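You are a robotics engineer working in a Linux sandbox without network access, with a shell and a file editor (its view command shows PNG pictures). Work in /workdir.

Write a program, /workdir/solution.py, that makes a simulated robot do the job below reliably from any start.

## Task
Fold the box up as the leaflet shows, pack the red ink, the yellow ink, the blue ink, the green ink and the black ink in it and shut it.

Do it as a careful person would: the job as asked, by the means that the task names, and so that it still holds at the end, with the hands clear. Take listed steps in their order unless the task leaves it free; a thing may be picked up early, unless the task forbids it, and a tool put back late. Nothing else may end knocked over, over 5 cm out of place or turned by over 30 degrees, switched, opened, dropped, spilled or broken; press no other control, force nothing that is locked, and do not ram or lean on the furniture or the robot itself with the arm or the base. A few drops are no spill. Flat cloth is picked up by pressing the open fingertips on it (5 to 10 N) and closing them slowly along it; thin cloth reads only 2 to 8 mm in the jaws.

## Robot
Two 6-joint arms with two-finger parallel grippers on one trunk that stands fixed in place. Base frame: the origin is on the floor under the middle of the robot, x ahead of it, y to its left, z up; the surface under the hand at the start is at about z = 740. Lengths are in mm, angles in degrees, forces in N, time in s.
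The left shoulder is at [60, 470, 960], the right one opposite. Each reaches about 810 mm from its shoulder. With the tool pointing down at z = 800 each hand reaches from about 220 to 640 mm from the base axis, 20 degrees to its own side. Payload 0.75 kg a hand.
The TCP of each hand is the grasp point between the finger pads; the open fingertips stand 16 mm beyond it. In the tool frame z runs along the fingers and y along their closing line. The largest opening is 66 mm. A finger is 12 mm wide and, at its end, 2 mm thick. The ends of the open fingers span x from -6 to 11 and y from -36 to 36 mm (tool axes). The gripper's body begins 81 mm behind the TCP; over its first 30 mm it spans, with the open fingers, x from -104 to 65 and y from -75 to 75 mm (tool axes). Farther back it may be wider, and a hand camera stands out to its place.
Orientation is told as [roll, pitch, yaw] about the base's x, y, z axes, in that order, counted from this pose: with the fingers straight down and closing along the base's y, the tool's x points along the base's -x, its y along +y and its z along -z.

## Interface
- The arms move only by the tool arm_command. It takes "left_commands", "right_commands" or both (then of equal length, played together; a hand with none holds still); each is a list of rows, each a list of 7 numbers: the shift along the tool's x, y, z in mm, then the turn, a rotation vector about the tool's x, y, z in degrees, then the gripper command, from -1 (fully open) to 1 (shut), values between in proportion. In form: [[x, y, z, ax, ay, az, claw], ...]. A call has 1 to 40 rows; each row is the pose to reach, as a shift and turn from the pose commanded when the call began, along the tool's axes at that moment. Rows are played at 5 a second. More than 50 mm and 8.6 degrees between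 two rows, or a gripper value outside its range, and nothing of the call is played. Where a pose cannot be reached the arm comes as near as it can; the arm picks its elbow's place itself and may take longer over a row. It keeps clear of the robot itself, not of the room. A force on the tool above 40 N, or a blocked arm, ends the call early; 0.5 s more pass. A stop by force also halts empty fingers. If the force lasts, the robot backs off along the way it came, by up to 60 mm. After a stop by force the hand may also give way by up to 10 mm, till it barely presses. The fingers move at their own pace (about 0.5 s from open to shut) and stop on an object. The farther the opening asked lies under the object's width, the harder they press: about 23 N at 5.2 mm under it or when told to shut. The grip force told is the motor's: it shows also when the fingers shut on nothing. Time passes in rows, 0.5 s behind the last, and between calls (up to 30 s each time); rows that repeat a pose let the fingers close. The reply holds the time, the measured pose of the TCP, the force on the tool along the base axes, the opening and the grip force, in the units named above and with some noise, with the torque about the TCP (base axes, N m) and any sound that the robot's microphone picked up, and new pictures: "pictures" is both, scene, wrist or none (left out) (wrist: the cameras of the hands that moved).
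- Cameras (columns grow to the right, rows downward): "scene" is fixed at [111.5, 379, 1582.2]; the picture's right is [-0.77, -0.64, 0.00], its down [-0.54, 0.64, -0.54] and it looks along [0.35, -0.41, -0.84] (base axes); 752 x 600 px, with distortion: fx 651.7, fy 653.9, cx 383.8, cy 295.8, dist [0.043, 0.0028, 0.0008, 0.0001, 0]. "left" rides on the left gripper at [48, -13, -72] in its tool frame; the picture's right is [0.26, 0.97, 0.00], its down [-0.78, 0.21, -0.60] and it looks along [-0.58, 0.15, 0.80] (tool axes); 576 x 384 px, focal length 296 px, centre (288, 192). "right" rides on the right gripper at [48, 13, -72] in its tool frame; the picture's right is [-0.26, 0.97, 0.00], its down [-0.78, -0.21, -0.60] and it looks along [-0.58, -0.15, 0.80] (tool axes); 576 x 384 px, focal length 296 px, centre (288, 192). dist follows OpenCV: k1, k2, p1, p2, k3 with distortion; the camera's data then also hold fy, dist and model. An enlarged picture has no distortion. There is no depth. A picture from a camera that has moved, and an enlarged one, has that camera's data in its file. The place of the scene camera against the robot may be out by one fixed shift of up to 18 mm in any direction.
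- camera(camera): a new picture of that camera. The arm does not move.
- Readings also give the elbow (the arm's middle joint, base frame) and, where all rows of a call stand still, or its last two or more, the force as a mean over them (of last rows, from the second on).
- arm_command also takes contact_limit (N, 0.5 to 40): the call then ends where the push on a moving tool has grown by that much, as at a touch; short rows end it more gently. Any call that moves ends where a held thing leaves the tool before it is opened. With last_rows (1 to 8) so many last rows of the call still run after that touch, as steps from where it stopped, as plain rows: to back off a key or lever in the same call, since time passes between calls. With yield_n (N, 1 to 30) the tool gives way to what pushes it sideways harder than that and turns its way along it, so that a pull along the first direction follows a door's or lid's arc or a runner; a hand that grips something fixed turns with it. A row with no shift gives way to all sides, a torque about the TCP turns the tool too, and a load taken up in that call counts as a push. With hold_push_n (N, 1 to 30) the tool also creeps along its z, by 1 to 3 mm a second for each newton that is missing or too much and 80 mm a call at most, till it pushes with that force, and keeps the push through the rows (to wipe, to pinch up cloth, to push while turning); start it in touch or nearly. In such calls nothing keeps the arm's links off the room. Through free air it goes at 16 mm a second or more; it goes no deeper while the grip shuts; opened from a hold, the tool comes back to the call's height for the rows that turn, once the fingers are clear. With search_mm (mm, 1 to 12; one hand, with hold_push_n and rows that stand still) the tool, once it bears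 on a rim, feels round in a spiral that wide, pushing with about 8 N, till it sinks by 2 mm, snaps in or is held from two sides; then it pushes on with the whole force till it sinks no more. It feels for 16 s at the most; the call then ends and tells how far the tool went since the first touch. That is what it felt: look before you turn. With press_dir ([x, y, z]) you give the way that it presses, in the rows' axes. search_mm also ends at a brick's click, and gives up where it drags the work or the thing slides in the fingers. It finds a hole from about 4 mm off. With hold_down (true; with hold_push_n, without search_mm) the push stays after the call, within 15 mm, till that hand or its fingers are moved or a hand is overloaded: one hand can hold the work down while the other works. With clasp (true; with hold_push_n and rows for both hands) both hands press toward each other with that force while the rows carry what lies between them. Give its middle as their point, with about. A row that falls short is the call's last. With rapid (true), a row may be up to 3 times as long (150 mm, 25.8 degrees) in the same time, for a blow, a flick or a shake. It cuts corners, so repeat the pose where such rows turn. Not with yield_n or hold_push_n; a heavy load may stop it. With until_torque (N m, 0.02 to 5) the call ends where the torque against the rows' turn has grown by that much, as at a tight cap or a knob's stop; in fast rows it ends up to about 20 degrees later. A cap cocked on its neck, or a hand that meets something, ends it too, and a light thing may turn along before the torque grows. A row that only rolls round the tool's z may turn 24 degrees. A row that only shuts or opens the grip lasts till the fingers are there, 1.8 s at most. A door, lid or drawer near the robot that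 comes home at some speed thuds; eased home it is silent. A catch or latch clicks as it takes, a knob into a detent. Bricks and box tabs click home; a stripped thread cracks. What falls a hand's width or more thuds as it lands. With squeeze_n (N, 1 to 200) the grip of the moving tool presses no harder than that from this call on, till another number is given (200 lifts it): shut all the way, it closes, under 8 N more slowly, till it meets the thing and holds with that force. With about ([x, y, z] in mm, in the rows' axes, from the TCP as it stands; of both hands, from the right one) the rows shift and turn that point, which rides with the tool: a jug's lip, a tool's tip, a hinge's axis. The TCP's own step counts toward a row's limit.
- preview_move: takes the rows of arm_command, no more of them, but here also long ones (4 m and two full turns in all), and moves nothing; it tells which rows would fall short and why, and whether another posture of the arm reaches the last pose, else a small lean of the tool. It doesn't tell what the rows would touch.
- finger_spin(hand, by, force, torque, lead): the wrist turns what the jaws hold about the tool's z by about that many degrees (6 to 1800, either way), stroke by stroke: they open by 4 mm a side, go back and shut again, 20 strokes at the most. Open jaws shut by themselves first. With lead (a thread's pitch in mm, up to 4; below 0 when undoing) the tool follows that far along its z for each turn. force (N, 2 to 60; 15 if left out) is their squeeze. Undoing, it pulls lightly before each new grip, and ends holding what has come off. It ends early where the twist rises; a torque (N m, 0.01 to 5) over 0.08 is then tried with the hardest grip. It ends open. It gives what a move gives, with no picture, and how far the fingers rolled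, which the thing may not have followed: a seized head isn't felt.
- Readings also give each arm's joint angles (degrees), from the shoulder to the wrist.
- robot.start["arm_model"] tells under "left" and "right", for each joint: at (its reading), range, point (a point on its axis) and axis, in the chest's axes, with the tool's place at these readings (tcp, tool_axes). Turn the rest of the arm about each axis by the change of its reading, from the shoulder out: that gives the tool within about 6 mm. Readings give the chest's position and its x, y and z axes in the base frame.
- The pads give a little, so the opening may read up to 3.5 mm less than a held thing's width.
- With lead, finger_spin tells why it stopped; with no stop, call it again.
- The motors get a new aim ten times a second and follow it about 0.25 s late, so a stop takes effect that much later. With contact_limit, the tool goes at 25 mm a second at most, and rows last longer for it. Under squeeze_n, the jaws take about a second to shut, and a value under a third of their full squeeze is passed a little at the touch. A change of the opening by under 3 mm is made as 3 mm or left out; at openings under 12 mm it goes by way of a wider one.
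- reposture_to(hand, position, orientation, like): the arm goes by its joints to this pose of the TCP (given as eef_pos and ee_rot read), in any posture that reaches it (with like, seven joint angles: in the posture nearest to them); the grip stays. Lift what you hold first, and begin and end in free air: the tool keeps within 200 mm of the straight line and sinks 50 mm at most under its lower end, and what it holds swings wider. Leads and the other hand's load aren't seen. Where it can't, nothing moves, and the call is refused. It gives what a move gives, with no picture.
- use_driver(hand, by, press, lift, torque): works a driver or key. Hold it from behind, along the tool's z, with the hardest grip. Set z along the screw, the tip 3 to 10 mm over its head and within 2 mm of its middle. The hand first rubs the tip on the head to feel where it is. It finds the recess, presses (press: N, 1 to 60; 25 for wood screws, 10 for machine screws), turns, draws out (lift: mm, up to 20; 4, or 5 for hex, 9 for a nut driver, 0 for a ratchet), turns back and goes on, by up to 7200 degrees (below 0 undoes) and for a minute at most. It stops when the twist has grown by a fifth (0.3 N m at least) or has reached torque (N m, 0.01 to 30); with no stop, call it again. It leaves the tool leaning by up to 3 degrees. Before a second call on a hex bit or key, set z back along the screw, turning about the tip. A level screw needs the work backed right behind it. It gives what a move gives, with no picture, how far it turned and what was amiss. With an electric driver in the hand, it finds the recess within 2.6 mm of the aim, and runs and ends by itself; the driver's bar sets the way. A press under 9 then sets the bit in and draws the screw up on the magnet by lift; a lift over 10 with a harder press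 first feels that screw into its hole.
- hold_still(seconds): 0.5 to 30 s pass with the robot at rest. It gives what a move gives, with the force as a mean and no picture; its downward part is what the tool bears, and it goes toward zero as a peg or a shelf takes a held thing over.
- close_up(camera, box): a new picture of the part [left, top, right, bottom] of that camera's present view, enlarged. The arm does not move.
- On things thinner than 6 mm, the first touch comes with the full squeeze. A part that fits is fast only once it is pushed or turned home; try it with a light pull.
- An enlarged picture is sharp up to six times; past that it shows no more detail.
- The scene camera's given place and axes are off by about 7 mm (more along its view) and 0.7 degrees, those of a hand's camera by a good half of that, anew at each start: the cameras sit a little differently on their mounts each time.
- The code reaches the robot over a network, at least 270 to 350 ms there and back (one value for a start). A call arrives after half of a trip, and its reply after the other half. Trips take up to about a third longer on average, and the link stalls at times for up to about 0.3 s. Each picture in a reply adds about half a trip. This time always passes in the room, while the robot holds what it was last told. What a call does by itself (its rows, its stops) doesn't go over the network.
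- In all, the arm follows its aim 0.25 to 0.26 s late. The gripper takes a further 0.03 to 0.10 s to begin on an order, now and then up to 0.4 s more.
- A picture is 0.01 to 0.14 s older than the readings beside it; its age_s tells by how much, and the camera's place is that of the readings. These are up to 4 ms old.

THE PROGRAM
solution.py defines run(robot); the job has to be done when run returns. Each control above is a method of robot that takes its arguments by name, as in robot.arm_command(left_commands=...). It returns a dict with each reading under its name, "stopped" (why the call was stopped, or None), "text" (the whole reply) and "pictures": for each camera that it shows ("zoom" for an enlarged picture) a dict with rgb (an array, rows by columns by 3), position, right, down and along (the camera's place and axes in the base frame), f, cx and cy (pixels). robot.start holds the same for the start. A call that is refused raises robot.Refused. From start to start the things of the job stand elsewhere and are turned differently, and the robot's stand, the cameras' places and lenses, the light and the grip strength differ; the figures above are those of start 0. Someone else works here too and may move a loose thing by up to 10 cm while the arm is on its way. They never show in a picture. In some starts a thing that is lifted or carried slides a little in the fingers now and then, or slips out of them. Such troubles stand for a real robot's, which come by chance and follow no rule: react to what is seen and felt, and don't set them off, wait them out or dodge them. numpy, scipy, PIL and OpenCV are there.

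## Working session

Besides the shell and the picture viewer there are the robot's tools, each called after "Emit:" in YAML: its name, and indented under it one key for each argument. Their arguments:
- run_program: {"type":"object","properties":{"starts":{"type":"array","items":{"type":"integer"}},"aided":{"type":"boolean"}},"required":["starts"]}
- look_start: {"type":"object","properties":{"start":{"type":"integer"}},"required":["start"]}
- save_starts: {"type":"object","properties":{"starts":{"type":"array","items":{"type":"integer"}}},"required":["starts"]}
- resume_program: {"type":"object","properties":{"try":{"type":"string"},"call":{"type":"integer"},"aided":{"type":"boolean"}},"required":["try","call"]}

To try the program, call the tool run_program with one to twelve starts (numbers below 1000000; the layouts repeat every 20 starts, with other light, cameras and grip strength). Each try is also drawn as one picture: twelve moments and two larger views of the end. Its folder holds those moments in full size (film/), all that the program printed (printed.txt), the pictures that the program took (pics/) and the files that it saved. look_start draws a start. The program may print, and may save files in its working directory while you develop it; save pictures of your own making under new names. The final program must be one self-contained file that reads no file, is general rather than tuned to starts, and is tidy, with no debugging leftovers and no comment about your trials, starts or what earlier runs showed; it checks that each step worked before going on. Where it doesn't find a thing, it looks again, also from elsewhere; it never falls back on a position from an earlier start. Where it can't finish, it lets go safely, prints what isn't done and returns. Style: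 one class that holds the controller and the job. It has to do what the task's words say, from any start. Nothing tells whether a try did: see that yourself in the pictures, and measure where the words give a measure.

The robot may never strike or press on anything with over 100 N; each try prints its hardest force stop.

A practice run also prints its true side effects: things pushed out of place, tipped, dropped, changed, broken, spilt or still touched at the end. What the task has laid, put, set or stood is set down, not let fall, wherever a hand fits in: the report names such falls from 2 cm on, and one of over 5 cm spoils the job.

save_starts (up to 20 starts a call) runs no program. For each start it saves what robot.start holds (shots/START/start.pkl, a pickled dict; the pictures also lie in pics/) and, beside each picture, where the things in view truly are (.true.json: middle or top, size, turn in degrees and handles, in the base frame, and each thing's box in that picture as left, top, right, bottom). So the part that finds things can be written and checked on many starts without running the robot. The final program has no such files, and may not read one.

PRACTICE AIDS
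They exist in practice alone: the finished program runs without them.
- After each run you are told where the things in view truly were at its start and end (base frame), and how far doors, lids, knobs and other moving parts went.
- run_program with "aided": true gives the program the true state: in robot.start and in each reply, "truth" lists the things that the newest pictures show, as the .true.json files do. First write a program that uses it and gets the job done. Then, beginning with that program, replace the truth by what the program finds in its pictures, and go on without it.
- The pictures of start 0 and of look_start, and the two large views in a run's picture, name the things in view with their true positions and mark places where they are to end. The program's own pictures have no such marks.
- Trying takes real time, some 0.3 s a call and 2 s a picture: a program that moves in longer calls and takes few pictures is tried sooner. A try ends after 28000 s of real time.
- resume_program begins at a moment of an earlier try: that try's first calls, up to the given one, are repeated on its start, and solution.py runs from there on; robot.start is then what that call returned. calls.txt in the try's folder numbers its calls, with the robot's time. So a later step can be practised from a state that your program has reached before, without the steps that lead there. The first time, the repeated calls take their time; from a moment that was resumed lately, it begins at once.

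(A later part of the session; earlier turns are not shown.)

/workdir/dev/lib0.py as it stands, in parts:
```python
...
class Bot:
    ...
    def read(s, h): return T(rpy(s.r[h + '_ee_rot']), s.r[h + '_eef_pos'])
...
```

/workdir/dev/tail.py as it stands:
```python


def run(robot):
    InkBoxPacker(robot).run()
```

```bash
cd /workdir; ./pr 63_124 150 | awk '/== .*raise the front wall/{p=1} /raise the back wall/{p=0} p' | head -64; echo; ./pr 63_105 150 | awk '/== .*raise the back wall/{p=1} /pack the yellow/{p=0} p' | head -40
```

```text
== 279 t569 raise the front wall
   289 see q0.98 (360 -205 181)  e(1 -0 1)  | 
   298 see q0.99 (360 -206 181)  e(1 -0 1)  | 
   312 see q0.99 (348 -189 181)  e(1 -0 1)  | 
   319 see q0.99 (349 -190 181)  e(1 0 1)  | 
   328 see q0.99 (348 -189 181)  e(1 1 1)  | 
   329 down [110   2   1] F [3 0 9]  d(-1 -1 -1) 
   330 in [100   3   1] F [13  5  3]  d(-1 -1 -1) 
   331 pried [77  7 61] F [14  9  0]  d(-1 -1 -1) 
   333 popped [108   3   2] F [-3 -1  4]  d(-1 -1 -1) 
   334 under [101   3   1] F [23 11  6]  d(-1 -1 -1) 
   335 top [ 2  5 88] F [17  8  0] wt=8 d(-1 0 -1) 
   341 see q0.99 (348 -189 180) fw:3 e(1 0 0)  | iw=4
== 341 t685 raise the front wall
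   348 see q0.99 (349 -189 180)  e(1 1 0)  | 
   349 down [111   2   1] F [ 6  2 13]  d(-1 -1 -0) 
   350 in [97  4  1] F [12  6  4]  d(-1 -1 -0) 
   351 pried [76  6 63] F [15  9  1]  d(-1 -1 -0) 
   353 popped [107   1   3] F [-3 -2  4]  d(-1 -1 -0) 
   354 under [95  3  3] F [16  8  3]  d(-1 -1 -0) 
   355 top [ 2  2 89] F [18  9  2] fw=75 wt=20 iw=12 d(-1 -1 -0) 
   361 see q0.93 (349 -189 180) fw:43 e(1 1 0)  | fw=43 wt=11 iw=6
== 361 t728 crease the front wall's top
   373 see q0.92 (341 -98 181)  e(1 0 1)  | fw=38
   381 see q0.95 (340 -96 181)  e(1 0 1)  | 
   383 bent [ 50 -88  59] F [  4 -13   7] fw=64 wt=49 iw=17 d(-2 -1 -1) op16/0
   388 see q0.94 (341 -95 181) wt:32 e(1 -0 1)  | fw=43 wt=28 iw=7
== 390 t789 roll the front wall in till it clicks
   399 see q0.91 (341 -96 181)  e(1 0 1)  | 
   408 see q0.93 (342 -95 181)  e(1 1 1)  | 
   410 rolled [ 49 -71  23] F [ 5 -7  7] nfe=90 ns=90 fw=88 wt=98 iw=52 fs=90 d(-1 -0 -1) op41/2
   414 pinched [ 47 -54   8] F [-3  7 -6] ns=87 fw=83 wt=36 iw=91 d(-1 -10 -1) op41/27
   424 VISION q0.95 (340 -104 182) fw:50 wt:72 iw:17 e(2 -1 1) wt+29 iw-35 | nfe=84 ns=83 fw=50 wt=43 iw=53 fs=82
== 424 t845 roll the front wall in till it clicks
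   431 VISION q0.94 (341 -106 182)  e(1 0 1) wt+30 iw-33 | 
   440 VISION q0.95 (341 -106 182)  e(1 1 1) wt+28 iw-32 | 
   442 rolled [ 50 -61  42] F [  7 -13  20] nfe=90 ns=87 fw=80 wt=54 iw=61 fs=92 d(-1 -1 -1) op41/1
   ! 444 ['stopped in row 8 (left hand): the force on the tool passed its limit at 40 N (the readings are from after the ']
   449 pinched [ 50 -66  26] F [  5 -14   6] fw=89 wt=76 iw=94 ffe=90 d(-2 4 -2) op13/27
   451 wiped 10 [ 49 -65  25] F [-1  8 36] wt=72 iw=98 d(-2 4 -2) op12/26
   453 wiped 16 [ 49 -66  25] F [ 6 -9 38]  d(-2 4 -2) op12/26
   ! 454 ['stopped in row 1 (left hand): the force on the tool passed its limit at 40 N (the readings are from after the ']
   459 pinched [ 51 -67  22] F [  4 -14   4] iw=101 d(-3 3 -2) op12/24
   461 wiped 10 [ 50 -67  19] F [-1  5 29] wt=69 iw=105 d(-3 3 -2) op12/22
   463 wiped 16 [ 50 -68  15] F [ 0  1 29] wt=75 d(-3 3 -2) op8/33
   465 wiped 22 [ 51 -68  15] F [-1  6 34] wt=80 iw=100 d(-4 3 -2) op8/33
   ! 466 ['heard: click, click']
   476 see q0.90 (343 -110 181) fw:88 e(2 0 1)  | fs=89

== 559 t1078 raise the back wall
   567 see q0.78 (343 -105 180)  e(-0 -0 -1)  | 
   572 see q0.85 (343 -107 180)  e(-1 -1 -1)  | 
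   576 see q0.93 (365 -80 180)  e(-0 -1 -0)  | 
   581 under [ -1 270  40] F [-7  1 -8]  d(0 -6 0) op0/17
   583 100 [  3  41 197] F [ 8  9 -2] lid=11 flap=2 d(-3 -1 1) op0/17
   588 VISION q0.90 (367 -79 180) bw:46 e(-0 0 -1) bw+46 lid-13 | 
== 588 t1132 fold the near wing in
   593 VISION q0.91 (367 -78 181)  e(-0 -0 -0) bw+45 lid-12 | 
   595 gripped [109 176 105] F [2 2 3] lid=0 d(0 0 0) op2/21
   596 top [ 75 172 110] F [12  6  2] nW=143 lid=-10 flap=-12 d(-2 0 1) op5/21
   602 VISION q0.98 (368 -79 180) bw:46 nW:87 e(1 -0 -1) bw+46 | nW=86 lid=-4 flap=-1
== 602 t1174 fold the far wing in
   607 VISION q0.99 (369 -79 180)  e(-0 -0 -1) bw+46 | 
   609 gripped [-109  184  101] F [-3  2  4] lid=-1 d(0 0 1) op2/21
   610 top [-68 143 135] F [-12  -2  -2] lid=-5 flap=-26 fW=146 d(0 0 1) op3/20
   616 VISION q0.92 (367 -79 180) bw:46 fW:86 e(-0 -0 -1) bw+46 | flap=-8 fW=88
== 616 t1218 fold the flap
   621 VISION q0.96 (367 -78 180)  e(0 -1 -1) bw+46 | 
   623 gripped [  4 222 134] F [-1  3  5] lid=-1 flap=-2 d(-0 1 1) op2/21
   624 top [  4 233  60] F [7 9 4] flap=122 d(-0 1 1) op2/21
   631 VISION q0.56 (367 -95 180) bw:43 flap:84 e(0 16 -1) nbe+22 bw+43 flap+13 fbe-65 | flap=71
== 631 t1256 pack the red ink
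   636 VISION q0.73 (363 -78 180)  e(-0 12 -1) nbe-82 bw+19 lid-14 fbe+22 | bw=29
   646 VISION q0.51 (364 -80 180)  e(-0 13 -0) nbe-82 bw+22 lid-18 fbe+19 | 
Trying to pack the red ink: the box is not seen well enough
== 646 t1283 find the box again
   662 see q0.86 (365 -67 180) bw:32 lid:-6 flap:74 nbe:91 nW:87 fbe:92 fW:87 e(-0 0 -0) lid-6 | 
   664 inks red[308  64]e2 yellow[639  41]e0 blue[428  51]e1 green[365 116]e3 black[523  65]e1
== 664 t1314 pack the red ink
   664 carry red left 8.2 [308.2  64.2 746.9] [322.3 -95.3 749.9] [ 0.2 -0.3 -0.9]
   669 inks red[309  62]e2 green[367 115]e3
   671 took [  55 -129    7] F [-1  0  4]  d(0 -0 0) op41/21
   682 inks red[322 -95]e1
   685 see q0.85 (365 -67 180)  e(-0 -0 -0)  | 
   685 packed red 0.16375065622217322
```

```bash
cd /workdir; ./cmp 63 'roll the|crease the' 'rolled|pinched|bent' 110 | head -50
```

```text
101: 383 bent [ 51 -87  60] F [  5 -12   6] fw=63 iw=20 wt=48 d(-1 -2 -1) op16/0
101: 410 rolled [ 49 -69  24] F [ 5 -7  7] ns=90 fw=88 fs=90 nfe=90 iw=51 wt=98 d(-0 -1 -1) op40/2
101: 414 pinched [ 48 -67  10] F [-3  4 -4] iw=109 wt=70 ffe=90 d(-0 3 -0) op10/22
103: 460 bent [ 45 -91  58] F [  5 -13   6] fw=64 wt=50 iw=16 d(0 1 1) op15/0
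103: 487 rolled [ 47 -73  23] F [ 6 -8  6] nfe=91 fw=89 wt=98 iw=56 ns=90 fs=90 d(1 1 0) op40/2
103: 491 pinched [ 44 -70  10] F [-7 12 -5] wt=72 iw=108 ffe=90 d(1 7 1) op9/9
103: 501 pinched [ 43 -71  17] F [-3  7  0]  d(4 5 1) op9/14
105: 516 bent [ 47 -91  60] F [  7 -18  11] fw=61 wt=51 iw=19 d(-0 1 1) op15/0
105: 543 rolled [ 46 -72  22] F [ 6 -7  6] ns=90 nfe=90 fw=88 wt=98 iw=52 fs=90 d(1 1 1) op41/1
105: 547 pinched [ 46 -68  11] F [-4  8 -3] wt=70 iw=105 ffe=90 d(0 6 1) op12/20
109: 476 bent [ 49 -89  60] F [  4 -14   7] fw=61 wt=58 iw=12 d(-1 -1 -0) op16/0
109: 503 rolled [ 49 -71  21] F [ 5 -8  6] nfe=92 fw=91 wt=98 iw=54 ns=90 fs=90 d(-0 -1 -0) op41/1
109: 507 pinched [ 47 -68   8] F [-2  4 -4] wt=72 iw=108 ffe=90 d(-0 6 -0) op8/17
110: 398 bent [ 51 -88  58] F [  6 -14   8] fw=63 wt=52 iw=15 d(-0 -0 -1) op16/0
110: 425 rolled [ 49 -70  22] F [ 5 -9  7] ns=91 nfe=90 fw=89 wt=98 iw=55 fs=91 d(0 -1 -1) op41/1
110: 429 pinched [ 47 -68  11] F [-1  0 -3] wt=72 iw=108 ffe=90 d(-1 6 -0) op9/12
114: 403 bent [ 48 -90  59] F [  6 -13   7] fw=65 wt=49 iw=15 d(-1 0 0) op15/0
114: 430 rolled [ 49 -72  22] F [ 5 -9  7] nfe=90 ns=90 fw=89 wt=98 iw=54 fs=90 d(-0 -0 0) op40/2
114: 434 pinched [ 49 -69  11] F [-5  8 -4] wt=71 iw=109 ffe=90 d(-2 6 0) op9/13
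118: 401 bent [ 48 -91  60] F [  5 -11   7] fw=63 iw=15 wt=53 d(-1 1 0) op16/0
118: 428 rolled [ 48 -72  23] F [ 4 -8  6] ns=91 nfe=90 fw=88 iw=51 wt=98 fs=90 d(-1 0 -0) op41/2
118: 432 pinched [ 47 -72  11] F [ 0 -2 -4] iw=108 wt=72 ffe=90 d(-2 7 1) op8/19
119: 497 bent [ 49 -90  58] F [  5 -14   6] fw=65 wt=46 iw=16 d(-1 -0 -0) op15/0
119: 524 rolled [ 47 -72  21] F [ 4 -7  5] ns=90 nfe=92 fw=91 wt=98 iw=57 fs=91 d(0 0 1) op40/2
119: 528 pinched [ 45 -68  11] F [-3  6 -4] wt=72 iw=108 ffe=90 d(1 4 1) op9/10
124: 383 bent [ 50 -88  59] F [  4 -13   7] fw=64 wt=49 iw=17 d(-2 -1 -1) op16/0
124: 410 rolled [ 49 -71  23] F [ 5 -7  7] nfe=90 ns=90 fw=88 wt=98 iw=52 fs=90 d(-1 -0 -1) op41/2
124: 414 pinched [ 47 -54   8] F [-3  7 -6] ns=87 fw=83 wt=36 iw=91 d(-1 -10 -1) op41/27
124: 442 rolled [ 50 -61  42] F [  7 -13  20] nfe=90 ns=87 fw=80 wt=54 iw=61 fs=92 d(-1 -1 -1) op41/1
124: 449 pinched [ 50 -66  26] F [  5 -14   6] fw=89 wt=76 iw=94 ffe=90 d(-2 4 -2) op13/27
124: 459 pinched [ 51 -67  22] F [  4 -14   4] iw=101 d(-3 3 -2) op12/24
132: 428 bent [ 49 -90  58] F [  5 -14   7] fw=63 ns=82 wt=49 iw=17 d(-1 -0 -1) op15/0
132: 455 rolled [ 49 -70  23] F [ 6 -9  7] fw=88 ns=90 wt=98 nfe=90 iw=53 fs=90 d(0 -0 -0) op41/2
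132: 459 pinched [ 48 -68  14] F [-3  8 -3] wt=72 iw=108 ffe=90 d(-0 8 -0) op8/20
133: 418 bent [ 47 -89  61] F [  6 -13   7] fw=63 wt=51 iw=17 d(1 0 -0) op16/0
133: 445 rolled [ 46 -72  22] F [ 6 -8  6] fs=90 fw=88 wt=98 iw=54 ns=90 nfe=90 d(1 -0 1) op40/2
133: 449 pinched [ 45 -70   8] F [-2  5 -5] ffe=90 wt=71 iw=109 d(2 5 1) op8/26
136: 461 bent [ 49 -89  57] F [  6 -14   7] iw=17 wt=52 fw=63 d(-1 -0 -1) op15/0
136: 488 rolled [ 49 -70  20] F [ 6 -8  5] iw=58 wt=98 fw=90 nfe=92 ns=90 fs=90 d(-1 -1 -1) op40/2
136: 492 pinched [ 47 -68   7] F [-2  4 -5] iw=108 wt=72 ffe=90 d(-1 4 0) op9/14
```

```bash
cd /workdir/dev && cat build.py && python build.py final && wc -l /workdir/solution.py && python -m pyflakes /workdir/solution.py; ls parts; ls /workdir
```

```text
"""build.py [final | dev | EXP.py [RUNDIR CKNAME]]"""
import sys,glob,pickle,os,re
os.chdir('/workdir/dev')
core=''.join(open(f).read() for f in sorted(glob.glob('parts/*.py')))
open('core.py','w').write(core)
if len(sys.argv)>1 and sys.argv[1]=='final':
    lines=[l for l in core.split('\n') if not re.match(r'\s*self\.(trace|log|log_box|begin|ck)\(',l)]
    open('../solution.py','w').write('\n'.join(lines)+open('tail.py').read())
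elif len(sys.argv)>1:
    res=None
    if len(sys.argv)>2:
        r,st=(sys.argv[2].split('_')+['*'])[:2]
        d=sorted(glob.glob(f'/workdir/runs/{int(r):03d}_start{st}'))[0]; name=sys.argv[3]
        if os.path.exists(f'{d}/ck_{name}.pkl'): res=open(f'{d}/ck_{name}.pkl','rb').read()
        else:
            _,D,_=pickle.load(open(f'{d}/ck_end.pkl','rb')); L=pickle.load(open(d+'/log.pkl','rb'))[0]; n=int(name); T={}
            for e in L:
                if e['n']<=n:
                    for t in e.get('truth') or []: T[t['name']]=dict(t,n=e['n'])
                    if 'left_eef_pos' in e: D['reading']={k:v for k,v in e.items() if k not in('pictures','truth','state')}
                    if 'state' in e: D.update(pickle.loads(e['state']))
            res=pickle.dumps((n,D,T))
        print('resume',os.path.basename(d),'call',pickle.loads(res)[0])
    open('../solution.py','w').write(core+open('harness.py').read()+f'\nRESUME={res!r}\n'+('' if sys.argv[1]=='dev' else open(sys.argv[1]).read()))
1759 /workdir/solution.py
00_head.py
05_blank.py
10_arm.py
20_cam.py
30_calib.py
40_track.py
45_inks.py
50_hold.py
60_fold.py
65_lid.py
70_pack.py
75_shut.py
90_job.py
all.png
cmp
dev
geo.py
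pics
pr
runs
shots
solution.py
start0
v.png
v2.png
python3.13: No module named pyflakes
```

```bash
cd /workdir && python -c "import ast;ast.parse(open('solution.py').read())" && sed -n 1,470p solution.py
```

```text
"""Folds a roll-end mailer box from its flat blank, packs five ink pots in it and shuts it."""
from collections import Counter, namedtuple
from contextlib import suppress
from itertools import product

import cv2
import numpy as np
from scipy.ndimage import gaussian_filter, map_coordinates
from scipy.optimize import least_squares, minimize
from scipy.spatial import cKDTree
from scipy.spatial.transform import Rotation

HANDS = ("left", "right")
OTHER = {"left": "right", "right": "left"}
UP = np.array([0.0, 0.0, 1.0])

# Arm: link lengths (mm); joint limits, how far a pose may ask for more, the easy range, and the lag that friction causes (degrees).
UPPER_ARM = np.array([59.55, 0.0, 300.0])
FOREARM = 300.0
WRIST_TO_TCP = 199.7
JOINT_LOW = np.array([-170.0, -100.0, 16.0, -171.0, -101.0, -171.0])
JOINT_HIGH = np.array([170.0, 68.0, 174.0, 171.0, 122.0, 171.0])
JOINT_SLACK = np.array([0.0, 0.0, 0.0, 0.0, 0.0, 20.0])
EASY_LOW = np.array([-165.0, -95.0, 36.0, -105.0, 14.0, -166.0])
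EASY_HIGH = np.array([165.0, 67.0, 169.0, 105.0, 117.0, 166.0])
JOINT_SIGN = {"left": np.array([-1, 1, 1, -1, 1, -1]), "right": np.ones(6)}
JOINT_LAG = np.array([0.13, 0.44, 0.3, 0.14, 0.27, 0.13])
JOINT_STIFFNESS = np.array([200.0, 240.0, 300.0, 150.0, 200.0, 20.0])
NOMINAL_TOOL = np.array([[1, 0, 0, 2.3], [0, 1, 0, 0], [0, 0, 1, 16.0], [0, 0, 0, 1]])
FULL_OPEN = 66.0
CARD = 3.0
POT_RADIUS, POT_HEIGHT = 21.0, 21.0
# How high a pot is carried: over the other pots, and over the box's walls.
LOW_CARRY, HIGH_CARRY = 36.0, 68.0
SETTING_TIME = 7.0
LEAFLET_LEAN = 25.0
# The table's colour as logarithms of red, green and blue over green.
TABLE_TINT = np.array([-0.16, 0.0, -0.13])
# The part of the table in the arms' reach, as a grid of points.
MAP_STEP = 2.0
TABLE_MAP = np.stack(np.meshgrid(np.arange(180, 760, MAP_STEP), np.arange(-420, 420, MAP_STEP), 0.0, indexing="ij"), -1)[:, :, 0]
INKS = ("red", "yellow", "blue", "green", "black")
# Where a hand looks at the blank from: swivel, dip, roll and distance.
BLANK_LOOKOUTS = ((0, 70, 0, 230), (35, 55, 60, 170), (-40, 60, -70, 170), (0, 45, 100, 150), (20, 75, -100, 130), (-25, 50, 20, 120))
# Where a hand looks for the pots and the leaflet from: x, y and the azimuth of its fingers.
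TABLE_LOOKOUTS = (("left", 430, 90, -70), ("left", 480, 200, -20), ("left", 400, -60, -80), ("left", 330, 150, -110), ("right", 440, -130, 60))
# Where the box's floor lies for each stage of the work, so that both arms reach what they need.
STATIONS = {"far side": (360, -180), "near side": (424, -175), "far ears": (355, -205), "front wall": (345, -185),
            "roll": (340, -100), "lid": (365, -80)}

# A pose of the fingertips, with the opening to have there and the force to push with.
Waypoint = namedtuple("Waypoint", "pose opening force", defaults=(None, (0.0, 0.0, 0.0)))


def unit(v):
    v = np.asarray(v, float)
    return v / np.linalg.norm(v)


def turn(axis, degrees):
    """Rotation matrix about an axis (0, 1, 2 or a vector)."""
    x, y, z = np.eye(3)[axis] if np.isscalar(axis) else unit(axis)
    cross = np.array([[0, -z, y], [z, 0, -x], [-y, x, 0]])
    a = np.radians(degrees)
    return np.eye(3) + np.sin(a) * cross + (1 - np.cos(a)) * cross @ cross


def pose(rotation=None, position=(0, 0, 0)):
    m = np.eye(4)
    if rotation is not None:
        m[:3, :3] = rotation
    m[:3, 3] = position
    return m


def shift(x=0.0, y=0.0, z=0.0):
    return pose(None, (x, y, z))


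def small_pose(v):
    """Pose from a shift (mm) and a rotation vector (degrees)."""
    return pose(Rotation.from_rotvec(v[3:6], degrees=True).as_matrix(), v[:3])


def hinge(point, axis, degrees):
    r = turn(axis, degrees)
    return pose(r, np.asarray(point) - r @ point)


def inverse(m):
    return pose(m[:3, :3].T, -m[:3, :3].T @ m[:3, 3])


def apply(m, points):
    return np.asarray(points, float) @ m[:3, :3].T + m[:3, 3]


def rotation_vector(r):
    return Rotation.from_matrix(r[:3, :3]).as_rotvec(degrees=True)


def blend(a, b, s):
    r = Rotation.from_rotvec(s * rotation_vector(inverse(a) @ b), degrees=True).as_matrix()
    return pose(a[:3, :3] @ r, a[:3, 3] + s * (b[:3, 3] - a[:3, 3]))


def aim(position, along, closing):
    """Hand pose from the fingertips' place, the way they point and their closing line."""
    z = unit(along)
    y = unit(np.asarray(closing, float) - z * (z @ closing))
    return pose(np.column_stack([np.cross(y, z), y, z]), position)


def heading(azimuth, dip):
    """Unit vector at an azimuth, pointing down by dip degrees."""
    a, d = np.radians([azimuth, dip])
    return np.array([np.cos(a) * np.cos(d), np.sin(a) * np.cos(d), -np.sin(d)])


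def facing(azimuth, dip, roll=0.0):
    """Hand attitude with the fingers along a heading; without roll they close along a level line."""
    return aim([0, 0, 0], heading(azimuth, dip), heading(azimuth + 90, 0)) @ pose(turn(2, roll))


def scooping(way, lean, tilt=0.0, twist=0.0, opening=FULL_OPEN):
    """Hand pose with one open fingertip at the origin, its inner face turned against `way` and up by `lean`."""
    inward = -turn(2, twist) @ [*way, 0.0]
    face = turn(np.cross(inward, UP), lean) @ inward
    along = turn(face, tilt) @ turn(np.cross(inward, UP), lean) @ -UP
    return aim([0, 0, 0], along, -face) @ shift(y=-opening / 2)


def block(low, high, spacing=8.0):
    """Points that fill a block."""
    axes = [np.linspace(a, b, 2 + int(abs(b - a) / spacing)) for a, b in zip(low, high)]
    return np.stack(np.meshgrid(*axes), -1).reshape(-1, 3)


def hand_shape(opening):
    """Points on the fingers and the body of a hand, from the point between the fingertips."""
    fingers = [(x, side * (opening / 2 + y), -back) for side in (-1, 1) for back in np.arange(0, 76, 4.0)
               for x in np.linspace(-4.8 - 0.34 * back, 4.8 + 0.3 * back, 3 + int(back / 12)) for y in (0.09 * back, 2.7 + 0.31 * back)]
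    return np.vstack([fingers, block((-24, -75, -125), (20, 75, -97), 14), block((-22, -opening / 2 - 22, -97), (20, opening / 2 + 22, -75), 14),
                      block((-107, -24, -152), (-60, 24, -108), 16), block((20, -25, -110), (64, 25, -84), 14), block((-32, -36, -235), (28, 36, -150), 20)])


def clearance(tree, hand_pose, shape, enough):
    """How far a hand stays from the points of a search tree, up to `enough` mm."""
    return min(tree.query(apply(hand_pose, shape), distance_upper_bound=enough)[0].min(), enough)


def ramp(value, low, high):
    return np.clip((value - low) / (high - low), 0, 1)


def correlation(a, b):
    a, b = a - a.mean(), b - b.mean()
    return a @ b / np.sqrt((a @ a) * (b @ b) + 1e-9)


def yaw_of(m):
    return np.degrees(np.arctan2(m[1, 0], m[0, 0]))


def wrap(degrees):
    return (degrees + 180.0) % 360.0 - 180.0


class GiveUp(Exception):
    """A step cannot be finished."""


class OutOfReach(GiveUp):
    """A planned pose lies outside the arm's range."""


class Stopped(GiveUp):
    """The robot ended a move early."""


# The blank, lying flat. Origin: under the middle of its floor; y runs from the front to the lid.
HALF_OUTLINE = np.array([
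    (0, -173.2), (33, -173.2), (34.8, -176.2), (66.3, -176.2), (68, -173.2), (86, -173.2), (89, -126.4), (89, -120.8),
    (93, -120.8), (93, -75.5), (92, -71.5), (92, -69), (95, -69), (95, -128.7), (127.8, -128.7), (138, -109), (138, -69),
    (139.8, -69), (139.8, 69), (138, 69), (138, 104.5), (128, 124.3), (95, 124.3), (95, 69), (91.5, 69), (91.5, 120.9),
    (87.6, 120.9), (87.6, 127), (95, 128.5), (105.5, 136), (117, 150.5), (127.3, 171), (127.3, 232), (87.6, 247),
    (87.6, 254.5), (82.5, 254.5), (70.7, 293.9)])
OUTLINE = np.vstack([HALF_OUTLINE, (HALF_OUTLINE * [-1, 1])[:0:-1]])
SLOTS = [np.array([(a, -63.6), (b, -63.6), (b, -68.2), (a, -68.2)]) for a, b in ((32, 69), (-69, -32))]


def edge_points(polygons, spacing, shortest=8.0):
    """Points along the polygons' sides, on the card's upper face, and the outward normals there."""
    points, normals = [], []
    for polygon in polygons:
        for a, b in zip(polygon, np.roll(polygon, -1, 0)):
            length = np.linalg.norm(b - a)
            if length >= shortest:
                way = (b - a) / length
                for s in np.linspace(2.5, length - 2.5, max(2, int(length / spacing))):
                    points.append([*(a + way * s), CARD])
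                    normals.append([way[1], -way[0], 0.0])
    return np.array(points), np.array(normals)


def mirrored(half):
    return np.vstack([half, (np.array(half) * [-1, 1])[::-1]])


def side_panels(name, s):
    flip = lambda points: (np.array(points, float) * [s, 1])[::s]
    return {
        f"{name} side": ("floor", (91.5 * s, 0), (s, 0), flip([(91.5, -69), (139.8, -69), (139.8, 69), (91.5, 69)])),
        f"{name} front ear": (f"{name} side", (116 * s, -68), (0, -1), flip([(95, -68), (95, -128.7), (127.8, -128.7), (138, -109), (138, -68)])),
        f"{name} back ear": (f"{name} side", (116 * s, 68), (0, 1), flip([(95, 68), (138, 68), (138, 104.5), (128, 124.3), (95, 124.3)])),
        f"{name} wing": ("lid", (86.7 * s, 200), (s, 0), flip([(86.7, 127), (95, 128.5), (105.5, 136), (117, 150.5), (127.3, 171), (127.3, 232), (86.7, 247)])),
    }


# Each panel: its parent, a point on its crease, the way it extends from there, and its outline.
PANELS = {
    "floor": (None, (0, 0), (1, 0), mirrored([(91.5, -71.5), (91.5, 71.5)])),
    "front wall": ("floor", (0, -71.5), (0, -1), mirrored([(93, -119.6), (93, -71.5)])),
    "wall top": ("front wall", (0, -119.6), (0, -1), mirrored([(89, -126.4), (89, -119.6)])),
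    "inner wall": ("wall top", (0, -126.4), (0, -1), mirrored([(33, -173.2), (34.8, -176.2), (66.3, -176.2), (68, -173.2), (86, -173.2), (89, -126.4)])),
    "back wall": ("floor", (0, 71.5), (0, 1), mirrored([(91.5, 71.5), (91.5, 119.5)])),
    "lid": ("back wall", (0, 119.5), (0, 1), mirrored([(86.7, 119.5), (86.7, 253)])),
    "flap": ("lid", (0, 253), (0, 1), mirrored([(82.9, 253), (70.7, 293.9)])),
    **side_panels("near", 1), **side_panels("far", -1)}


def panel_poses(angles):
    """Where each panel lies in the box's frame, for the creases' angles (0 where none is given)."""
    poses = {"floor": np.eye(4)}
    for name, (parent, point, way, _) in PANELS.items():
        if parent:
            poses[name] = poses[parent] @ hinge([*point, CARD / 2], np.cross([*way, 0], UP), angles.get(name, 0.0))
    return poses


def panel_map():
    """The flat blank at one pixel to the millimetre, with each panel's number."""
    image = np.full((2 * MAP_CENTRE, 2 * MAP_CENTRE), -1, np.int16)
    for number, (_, _, _, outline) in enumerate(PANELS.values()):
        cv2.fillPoly(image, [np.round(outline + MAP_CENTRE).astype(np.int32)], number)
    return image


def panel_edges():
    """Points on all panels' edges, their outward normals, their panels and the creases they lie on (else 0)."""
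    rows = []
    for number, (name, (_, _, _, outline)) in enumerate(PANELS.items()):
        points, normals = edge_points([outline] + SLOTS * (name == "floor"), 4.0, 4.5)
        points[:, 2], crease = CARD / 2, np.zeros(len(points), int)
        for other, (child, (parent, point, way, shape)) in enumerate(PANELS.items()):
            if parent and name in (parent, child):
                along = np.array([way[1], way[0]])
                crease[(np.abs((points[:, :2] - point) @ way) < 1.5) & (points[:, :2] @ along > (shape @ along).min())
                       & (points[:, :2] @ along < (shape @ along).max())] = other
        rows.append((points, normals, np.full(len(points), number), crease))
    return [np.concatenate(column) for column in zip(*rows)]


def moved_by(name):
    """The creases that a panel hangs on."""
    return [name] + moved_by(PANELS[name][0]) if PANELS[name][0] else []


MAP_CENTRE = 300
PANEL_MAP = panel_map()
EDGE_POINTS, EDGE_NORMALS, EDGE_PANELS, EDGE_CREASES = panel_edges()
CREASES = list(PANELS)[1:]
RANGES = {"back wall": (0, 98), "lid": (-11, 100), "front wall": (0, 98)}
HANGS_ON = np.array([[crease in moved_by(name) for crease in CREASES] for name in PANELS])
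SIDES, ENDS = {1: "near", -1: "far"}, {1: "back", -1: "front"}
# The angles of the tray's creases once the tabs are in their slots.
LOCKED = {"front wall": 90.0, "wall top": 82.0, "inner wall": 98.0, "near side": 89.0, "far side": 89.0, "near front ear": 90.0, "far front ear": 90.0}

# The left hand's ways in bending and rolling the front wall: these creases' angles, its lean, opening and push,
# its gap to the card, and how far along the inner wall it bears.
ROLL = ("front wall", "wall top", "inner wall")
BENDING = ((54, 3, 2, 42, 16, 1, 4, 22), (60, 11, 7, 40, 16, 6, 3, 20), (60, 26, 10, 38, 16, 8, 3, 19), (60, 42, 12, 36, 16, 8, 3, 19),
           (60, 60, 14, 34, 16, 8, 2, 19))
ROLLING = ((56, 40, 7, 30, 38, 1, 3), (64, 52, 10, 28, 42, 2, 3), (68, 66, 12, 25, 48, 4, 2), (73, 80, 13, 22, 54, 5, 1),
           (81, 90, 16, 18, 54, 5), (84, 94, 35, 12, 48, 6), (86, 94, 58, 6, 40, 6))
# And on from there till it pinches the wall: its inner fingertip's y and z, its opening, lean and force.
PINCHING = ((-44, 21, 40, 3, (0, -2, 0)), (-39, 14, 40, 0, (0, 2, -3)), (-39, 7, 40, 0, (0, 0, -1)), (-48, 7, 30, 0, (0, -3, 0)),
            (-56, 7, 19, 0, (0, -2, 0)), (-64, 7, 2))
# The pots' places in the box.
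SEATS = ((42, 28), (-42, 28), (42, -26), (-42, -26), (0, 1))


class InkBoxPacker:
    """The controller of both arms and the job."""

    def __init__(self, robot):
        self.robot = robot
        self.reading = robot.start
        chest = np.array(robot.start["chest position"])
        self.shoulder = {h: chest + robot.start["arm_model"][h]["point"][1] for h in HANDS}
        self.offset = {h: np.zeros(6) for h in HANDS}
        self.tool = {h: NOMINAL_TOOL for h in HANDS}
        self.mount = {h: inverse(self.read_tcp(h)) @ self.camera_pose(robot.start["pictures"][h]) for h in HANDS}
        self.command, self.adrift = {h: self.read_tcp(h) for h in HANDS}, set()
        self.goal = {h: self.read_joints(h) for h in HANDS}
        self.lead = {h: np.zeros(6) for h in HANDS}
        self.force = {h: np.zeros(3) for h in HANDS}
        self.opening = {h: FULL_OPEN for h in HANDS}
        self.scene = {k: v for k, v in robot.start["pictures"]["scene"].items() if k != "rgb"}
        self.scene_pose = self.camera_pose(self.scene)
        self.balance = {camera: (0.02, np.zeros(3, np.float32)) for camera in (*HANDS, "scene")}
        self.table, self.leaflet = 740.0, (560.0, 160.0)
        self.box, self.angles, self.set_creases = None, {}, set()
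        self.holding, self.wall_grip = {h: None for h in HANDS}, None
        self.inks, self.packed, self.clicks, self.tries = {}, set(), 0, Counter()
        self.bare = np.zeros(TABLE_MAP.shape[:2], np.uint8)

    # ---------------------------------------------------------------- kinematics

    def read_tcp(self, hand):
        r = Rotation.from_euler("xyz", self.reading[hand + "_ee_rot"], degrees=True).as_matrix()
        return pose(r @ np.diag([-1.0, 1.0, -1.0]), self.reading[hand + "_eef_pos"])

    def read_joints(self, hand):
        coarse = np.array(self.reading[hand + "_joint angles"])[[0, 1, 3, 4, 5, 6]] * JOINT_SIGN[hand]
        fine = self.solve_joints(hand, self.read_tcp(hand), coarse)
        return fine if fine is not None and np.abs(fine - coarse).max() < 0.5 else coarse

    def links(self, hand, q):
        """Elbow, wrist and the pose of the TCP for the joint angles q."""
        r = turn(2, q[0]) @ turn(1, q[1])
        elbow = self.shoulder[hand] + r @ UPPER_ARM
        r = r @ turn(1, q[2])
        wrist = elbow + FOREARM * r[:, 2]
        r = r @ turn(2, q[3]) @ turn(1, q[4]) @ turn(2, q[5])
        return elbow, wrist, pose(r, wrist + WRIST_TO_TCP * r[:, 2])

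    def solve_joints(self, hand, tcp, near):
        """The joint angles nearest to `near` that give this TCP pose, or None."""
        w = tcp[:3, 3] - WRIST_TO_TCP * tcp[:3, 2] - self.shoulder[hand]
        span, upper = np.linalg.norm(w), np.linalg.norm(UPPER_ARM)
        if not 60.0 < span < upper + FOREARM:
            return None
        waist = np.degrees(np.arctan2(w[1], w[0]))
        lean = np.arctan2(np.hypot(w[0], w[1]), w[2])
        first = lean - np.arccos((upper**2 + span**2 - FOREARM**2) / (2 * upper * span))
        second = np.degrees(lean + np.arccos((FOREARM**2 + span**2 - upper**2) / (2 * FOREARM * span)))
        first = np.degrees(first - np.arctan2(UPPER_ARM[0], UPPER_ARM[2]))
        r = (turn(2, waist) @ turn(1, second)).T @ tcp[:3, :3]
        wrist = np.degrees([np.arctan2(r[1, 2], r[0, 2]), np.arccos(np.clip(r[2, 2], -1, 1)),
                            np.arctan2(r[2, 1], -r[2, 0])])
        options = [near[3:] + wrap(o - near[3:]) for o in (wrist, wrist * [1, -1, 1] + [180, 0, 180])]
        return np.r_[waist, first, second - first, min(options, key=lambda o: np.abs(o - near[3:]).sum())]

    def outward(self, hand, point):
        """The azimuth from a shoulder to a point."""
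        return np.degrees(np.arctan2(*(point - self.shoulder[hand])[1::-1]))

    def hand_at(self, hand, q):
        """True pose of the point between the fingertips for the joint readings q."""
        return self.links(hand, q + self.offset[hand])[2] @ self.tool[hand]

    def joints_for(self, hand, target, near):
        q = self.solve_joints(hand, target @ inverse(self.tool[hand]), near + self.offset[hand])
        if q is not None:
            q = q - self.offset[hand]
            allowed = np.clip(q, JOINT_LOW, JOINT_HIGH)
            if np.all(np.abs(q - allowed) <= JOINT_SLACK):
                return allowed
        raise OutOfReach(f"the {hand} hand cannot reach {np.round(target[:3, 3])}")

    def where(self, hand):
        return self.hand_at(hand, self.read_joints(hand))

    def target(self, hand):
        return self.hand_at(hand, self.goal[hand])

    def give(self, hand, q):
        """How far the joints sag under the arm's weight, and how far friction makes them lag (degrees)."""
        elbow, wrist, tcp = self.links(hand, q)
        outward = heading(q[0], 0.0)
        load = outward @ (elbow - self.shoulder[hand] + 0.62 * (wrist - elbow) + 0.1 * (tcp[:3, 3] - wrist)) / 1000.0
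        return np.array([0, 0.19 + 3.14 * load, 0.34, 0, 0.07, 0]), JOINT_LAG + [0, 1.87 * max(load, 0.0), 0, 0, 0, 0]

    def strain(self, hand, q, force):
        """How far the joints' aims must lie beyond q for the fingertips to push with this force."""
        elbow, wrist, _ = self.links(hand, q)
        r, axes = np.eye(3), []
        for axis, angle in zip((2, 1, 1, 2, 1, 2), q):
            axes.append(r[:, axis])
            r = r @ turn(axis, angle)
        levers = (self.hand_at(hand, q)[:3, 3] - np.array([self.shoulder[hand]] * 2 + [elbow] + [wrist] * 3)) / 1000.0
        return np.degrees((np.cross(axes, levers) @ force) / JOINT_STIFFNESS)

    # ---------------------------------------------------------------- motion

    def plan(self, hand, waypoints, step):
        """Rows of (joint angles, opening, force) along straight lines through the waypoints."""
        q, opening, force = self.goal[hand], self.opening[hand], self.force[hand]
        here, rows = self.hand_at(hand, q), []
        for point in waypoints:
            point = point if isinstance(point, Waypoint) else Waypoint(point)
            wider = 0.0 if point.opening is None else point.opening - opening
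            harder = np.asarray(point.force, float) - force
            way = inverse(here) @ point.pose
            count = int(np.ceil(max(np.linalg.norm(way[:3, 3]) / step, np.linalg.norm(rotation_vector(way)) / min(5.5, 0.5 * step),
                                    np.linalg.norm(harder) / 6.0, 0.5)))
            for s in np.arange(1, count + 1) / count:
                q = self.joints_for(hand, blend(here, point.pose, s), q)
                rows.append((q, opening + s * wider, force + s * harder))
            here, (_, opening, force) = point.pose, rows[-1]
        return rows

    def plan_swing(self, hand, target, opening=None):
        """Rows straight through joint space to the target, for long moves in free air."""
        start, end, count = self.goal[hand], self.posture(hand, target), 1
        while True:
            qs = [start + (end - start) * i / count for i in range(count + 1)]
            tcps = [self.links(hand, q)[2] for q in qs]
            ways = [inverse(a) @ b for a, b in zip(tcps, tcps[1:])]
            excess = max(max(np.linalg.norm(w[:3, 3]) / 28.0, np.linalg.norm(rotation_vector(w)) / 6.0) for w in ways)
            excess = max(excess, np.abs(end - start).max() / count / 10.0)
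            if excess <= 1.0:
                return [(q, self.opening[hand] if opening is None else opening, np.zeros(3)) for q in qs[1:]]
            count = max(count + 1, int(count * excess))

    def posture(self, hand, target):
        """Joint angles for a pose, with the wrist bent downward."""
        q = self.solve_joints(hand, target @ inverse(self.tool[hand]), np.array([0, 0, 0, 0, 90.0, 0]))
        if q is None:
            raise OutOfReach(f"the {hand} hand cannot reach {np.round(target[:3, 3])}")
        if q[4] < 0:
            q[3:] = wrap(q[3:] * [1, -1, 1] + [180, 0, 180])
        return self.joints_for(hand, target, q)

    def play(self, plans, **options):
        """Plays planned rows, with each joint aimed ahead by its sag, lag and strain."""
        count = max(len(rows) for rows in plans.values())
        plans = {h: rows + rows[-1:] * (count - len(rows)) for h, rows in plans.items()}
        for first in range(0, count, 40):
            commands = {}
            for hand, rows in plans.items():
                origin, commands[hand + "_commands"] = inverse(self.command[hand]), []
                for q, opening, force in rows[first:first + 40]:
                    sag, lag = self.give(hand, q)
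                    aimed = q + self.strain(hand, q, force)
                    change = aimed - self.goal[hand] - self.strain(hand, self.goal[hand], self.force[hand])
                    self.lead[hand] = np.clip(self.lead[hand] + 3.0 * change, -lag, lag)
                    self.goal[hand], self.opening[hand], self.force[hand] = q, opening, force
                    wanted = self.links(hand, aimed + self.lead[hand] - sag)[2]
                    way = inverse(self.command[hand]) @ wanted
                    length = max(1.0, np.linalg.norm(way[:3, 3]) / 46.0, np.linalg.norm(rotation_vector(way)) / 8.0)
                    self.command[hand] = blend(self.command[hand], wanted, 1.0 / length)
                    row = origin @ self.command[hand]
                    claw = float(np.clip(1.0 - 2.0 * opening / FULL_OPEN, -1.0, 1.0))
                    commands[hand + "_commands"].append([*map(float, row[:3, 3]), *map(float, rotation_vector(row)), claw])
            self.note(self.robot.arm_command(**commands, **options))
            if self.reading["stopped"] or "short by" in self.reading["text"]:
                for hand in HANDS:
                    self.goal[hand], self.command[hand], self.force[hand] = self.read_joints(hand), self.read_tcp(hand), np.zeros(3)
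                self.adrift = set(HANDS)
                raise Stopped(self.reading["stopped"] or "a row fell short")

    def move(self, hand, *waypoints, step=24.0, **options):
        return self.play({hand: self.plan(hand, waypoints, step)}, **options)

    def swing(self, hand, target, opening=None):
        return self.play({hand: self.plan_swing(hand, target, opening)})

    def glide(self, hand, places, target):
```

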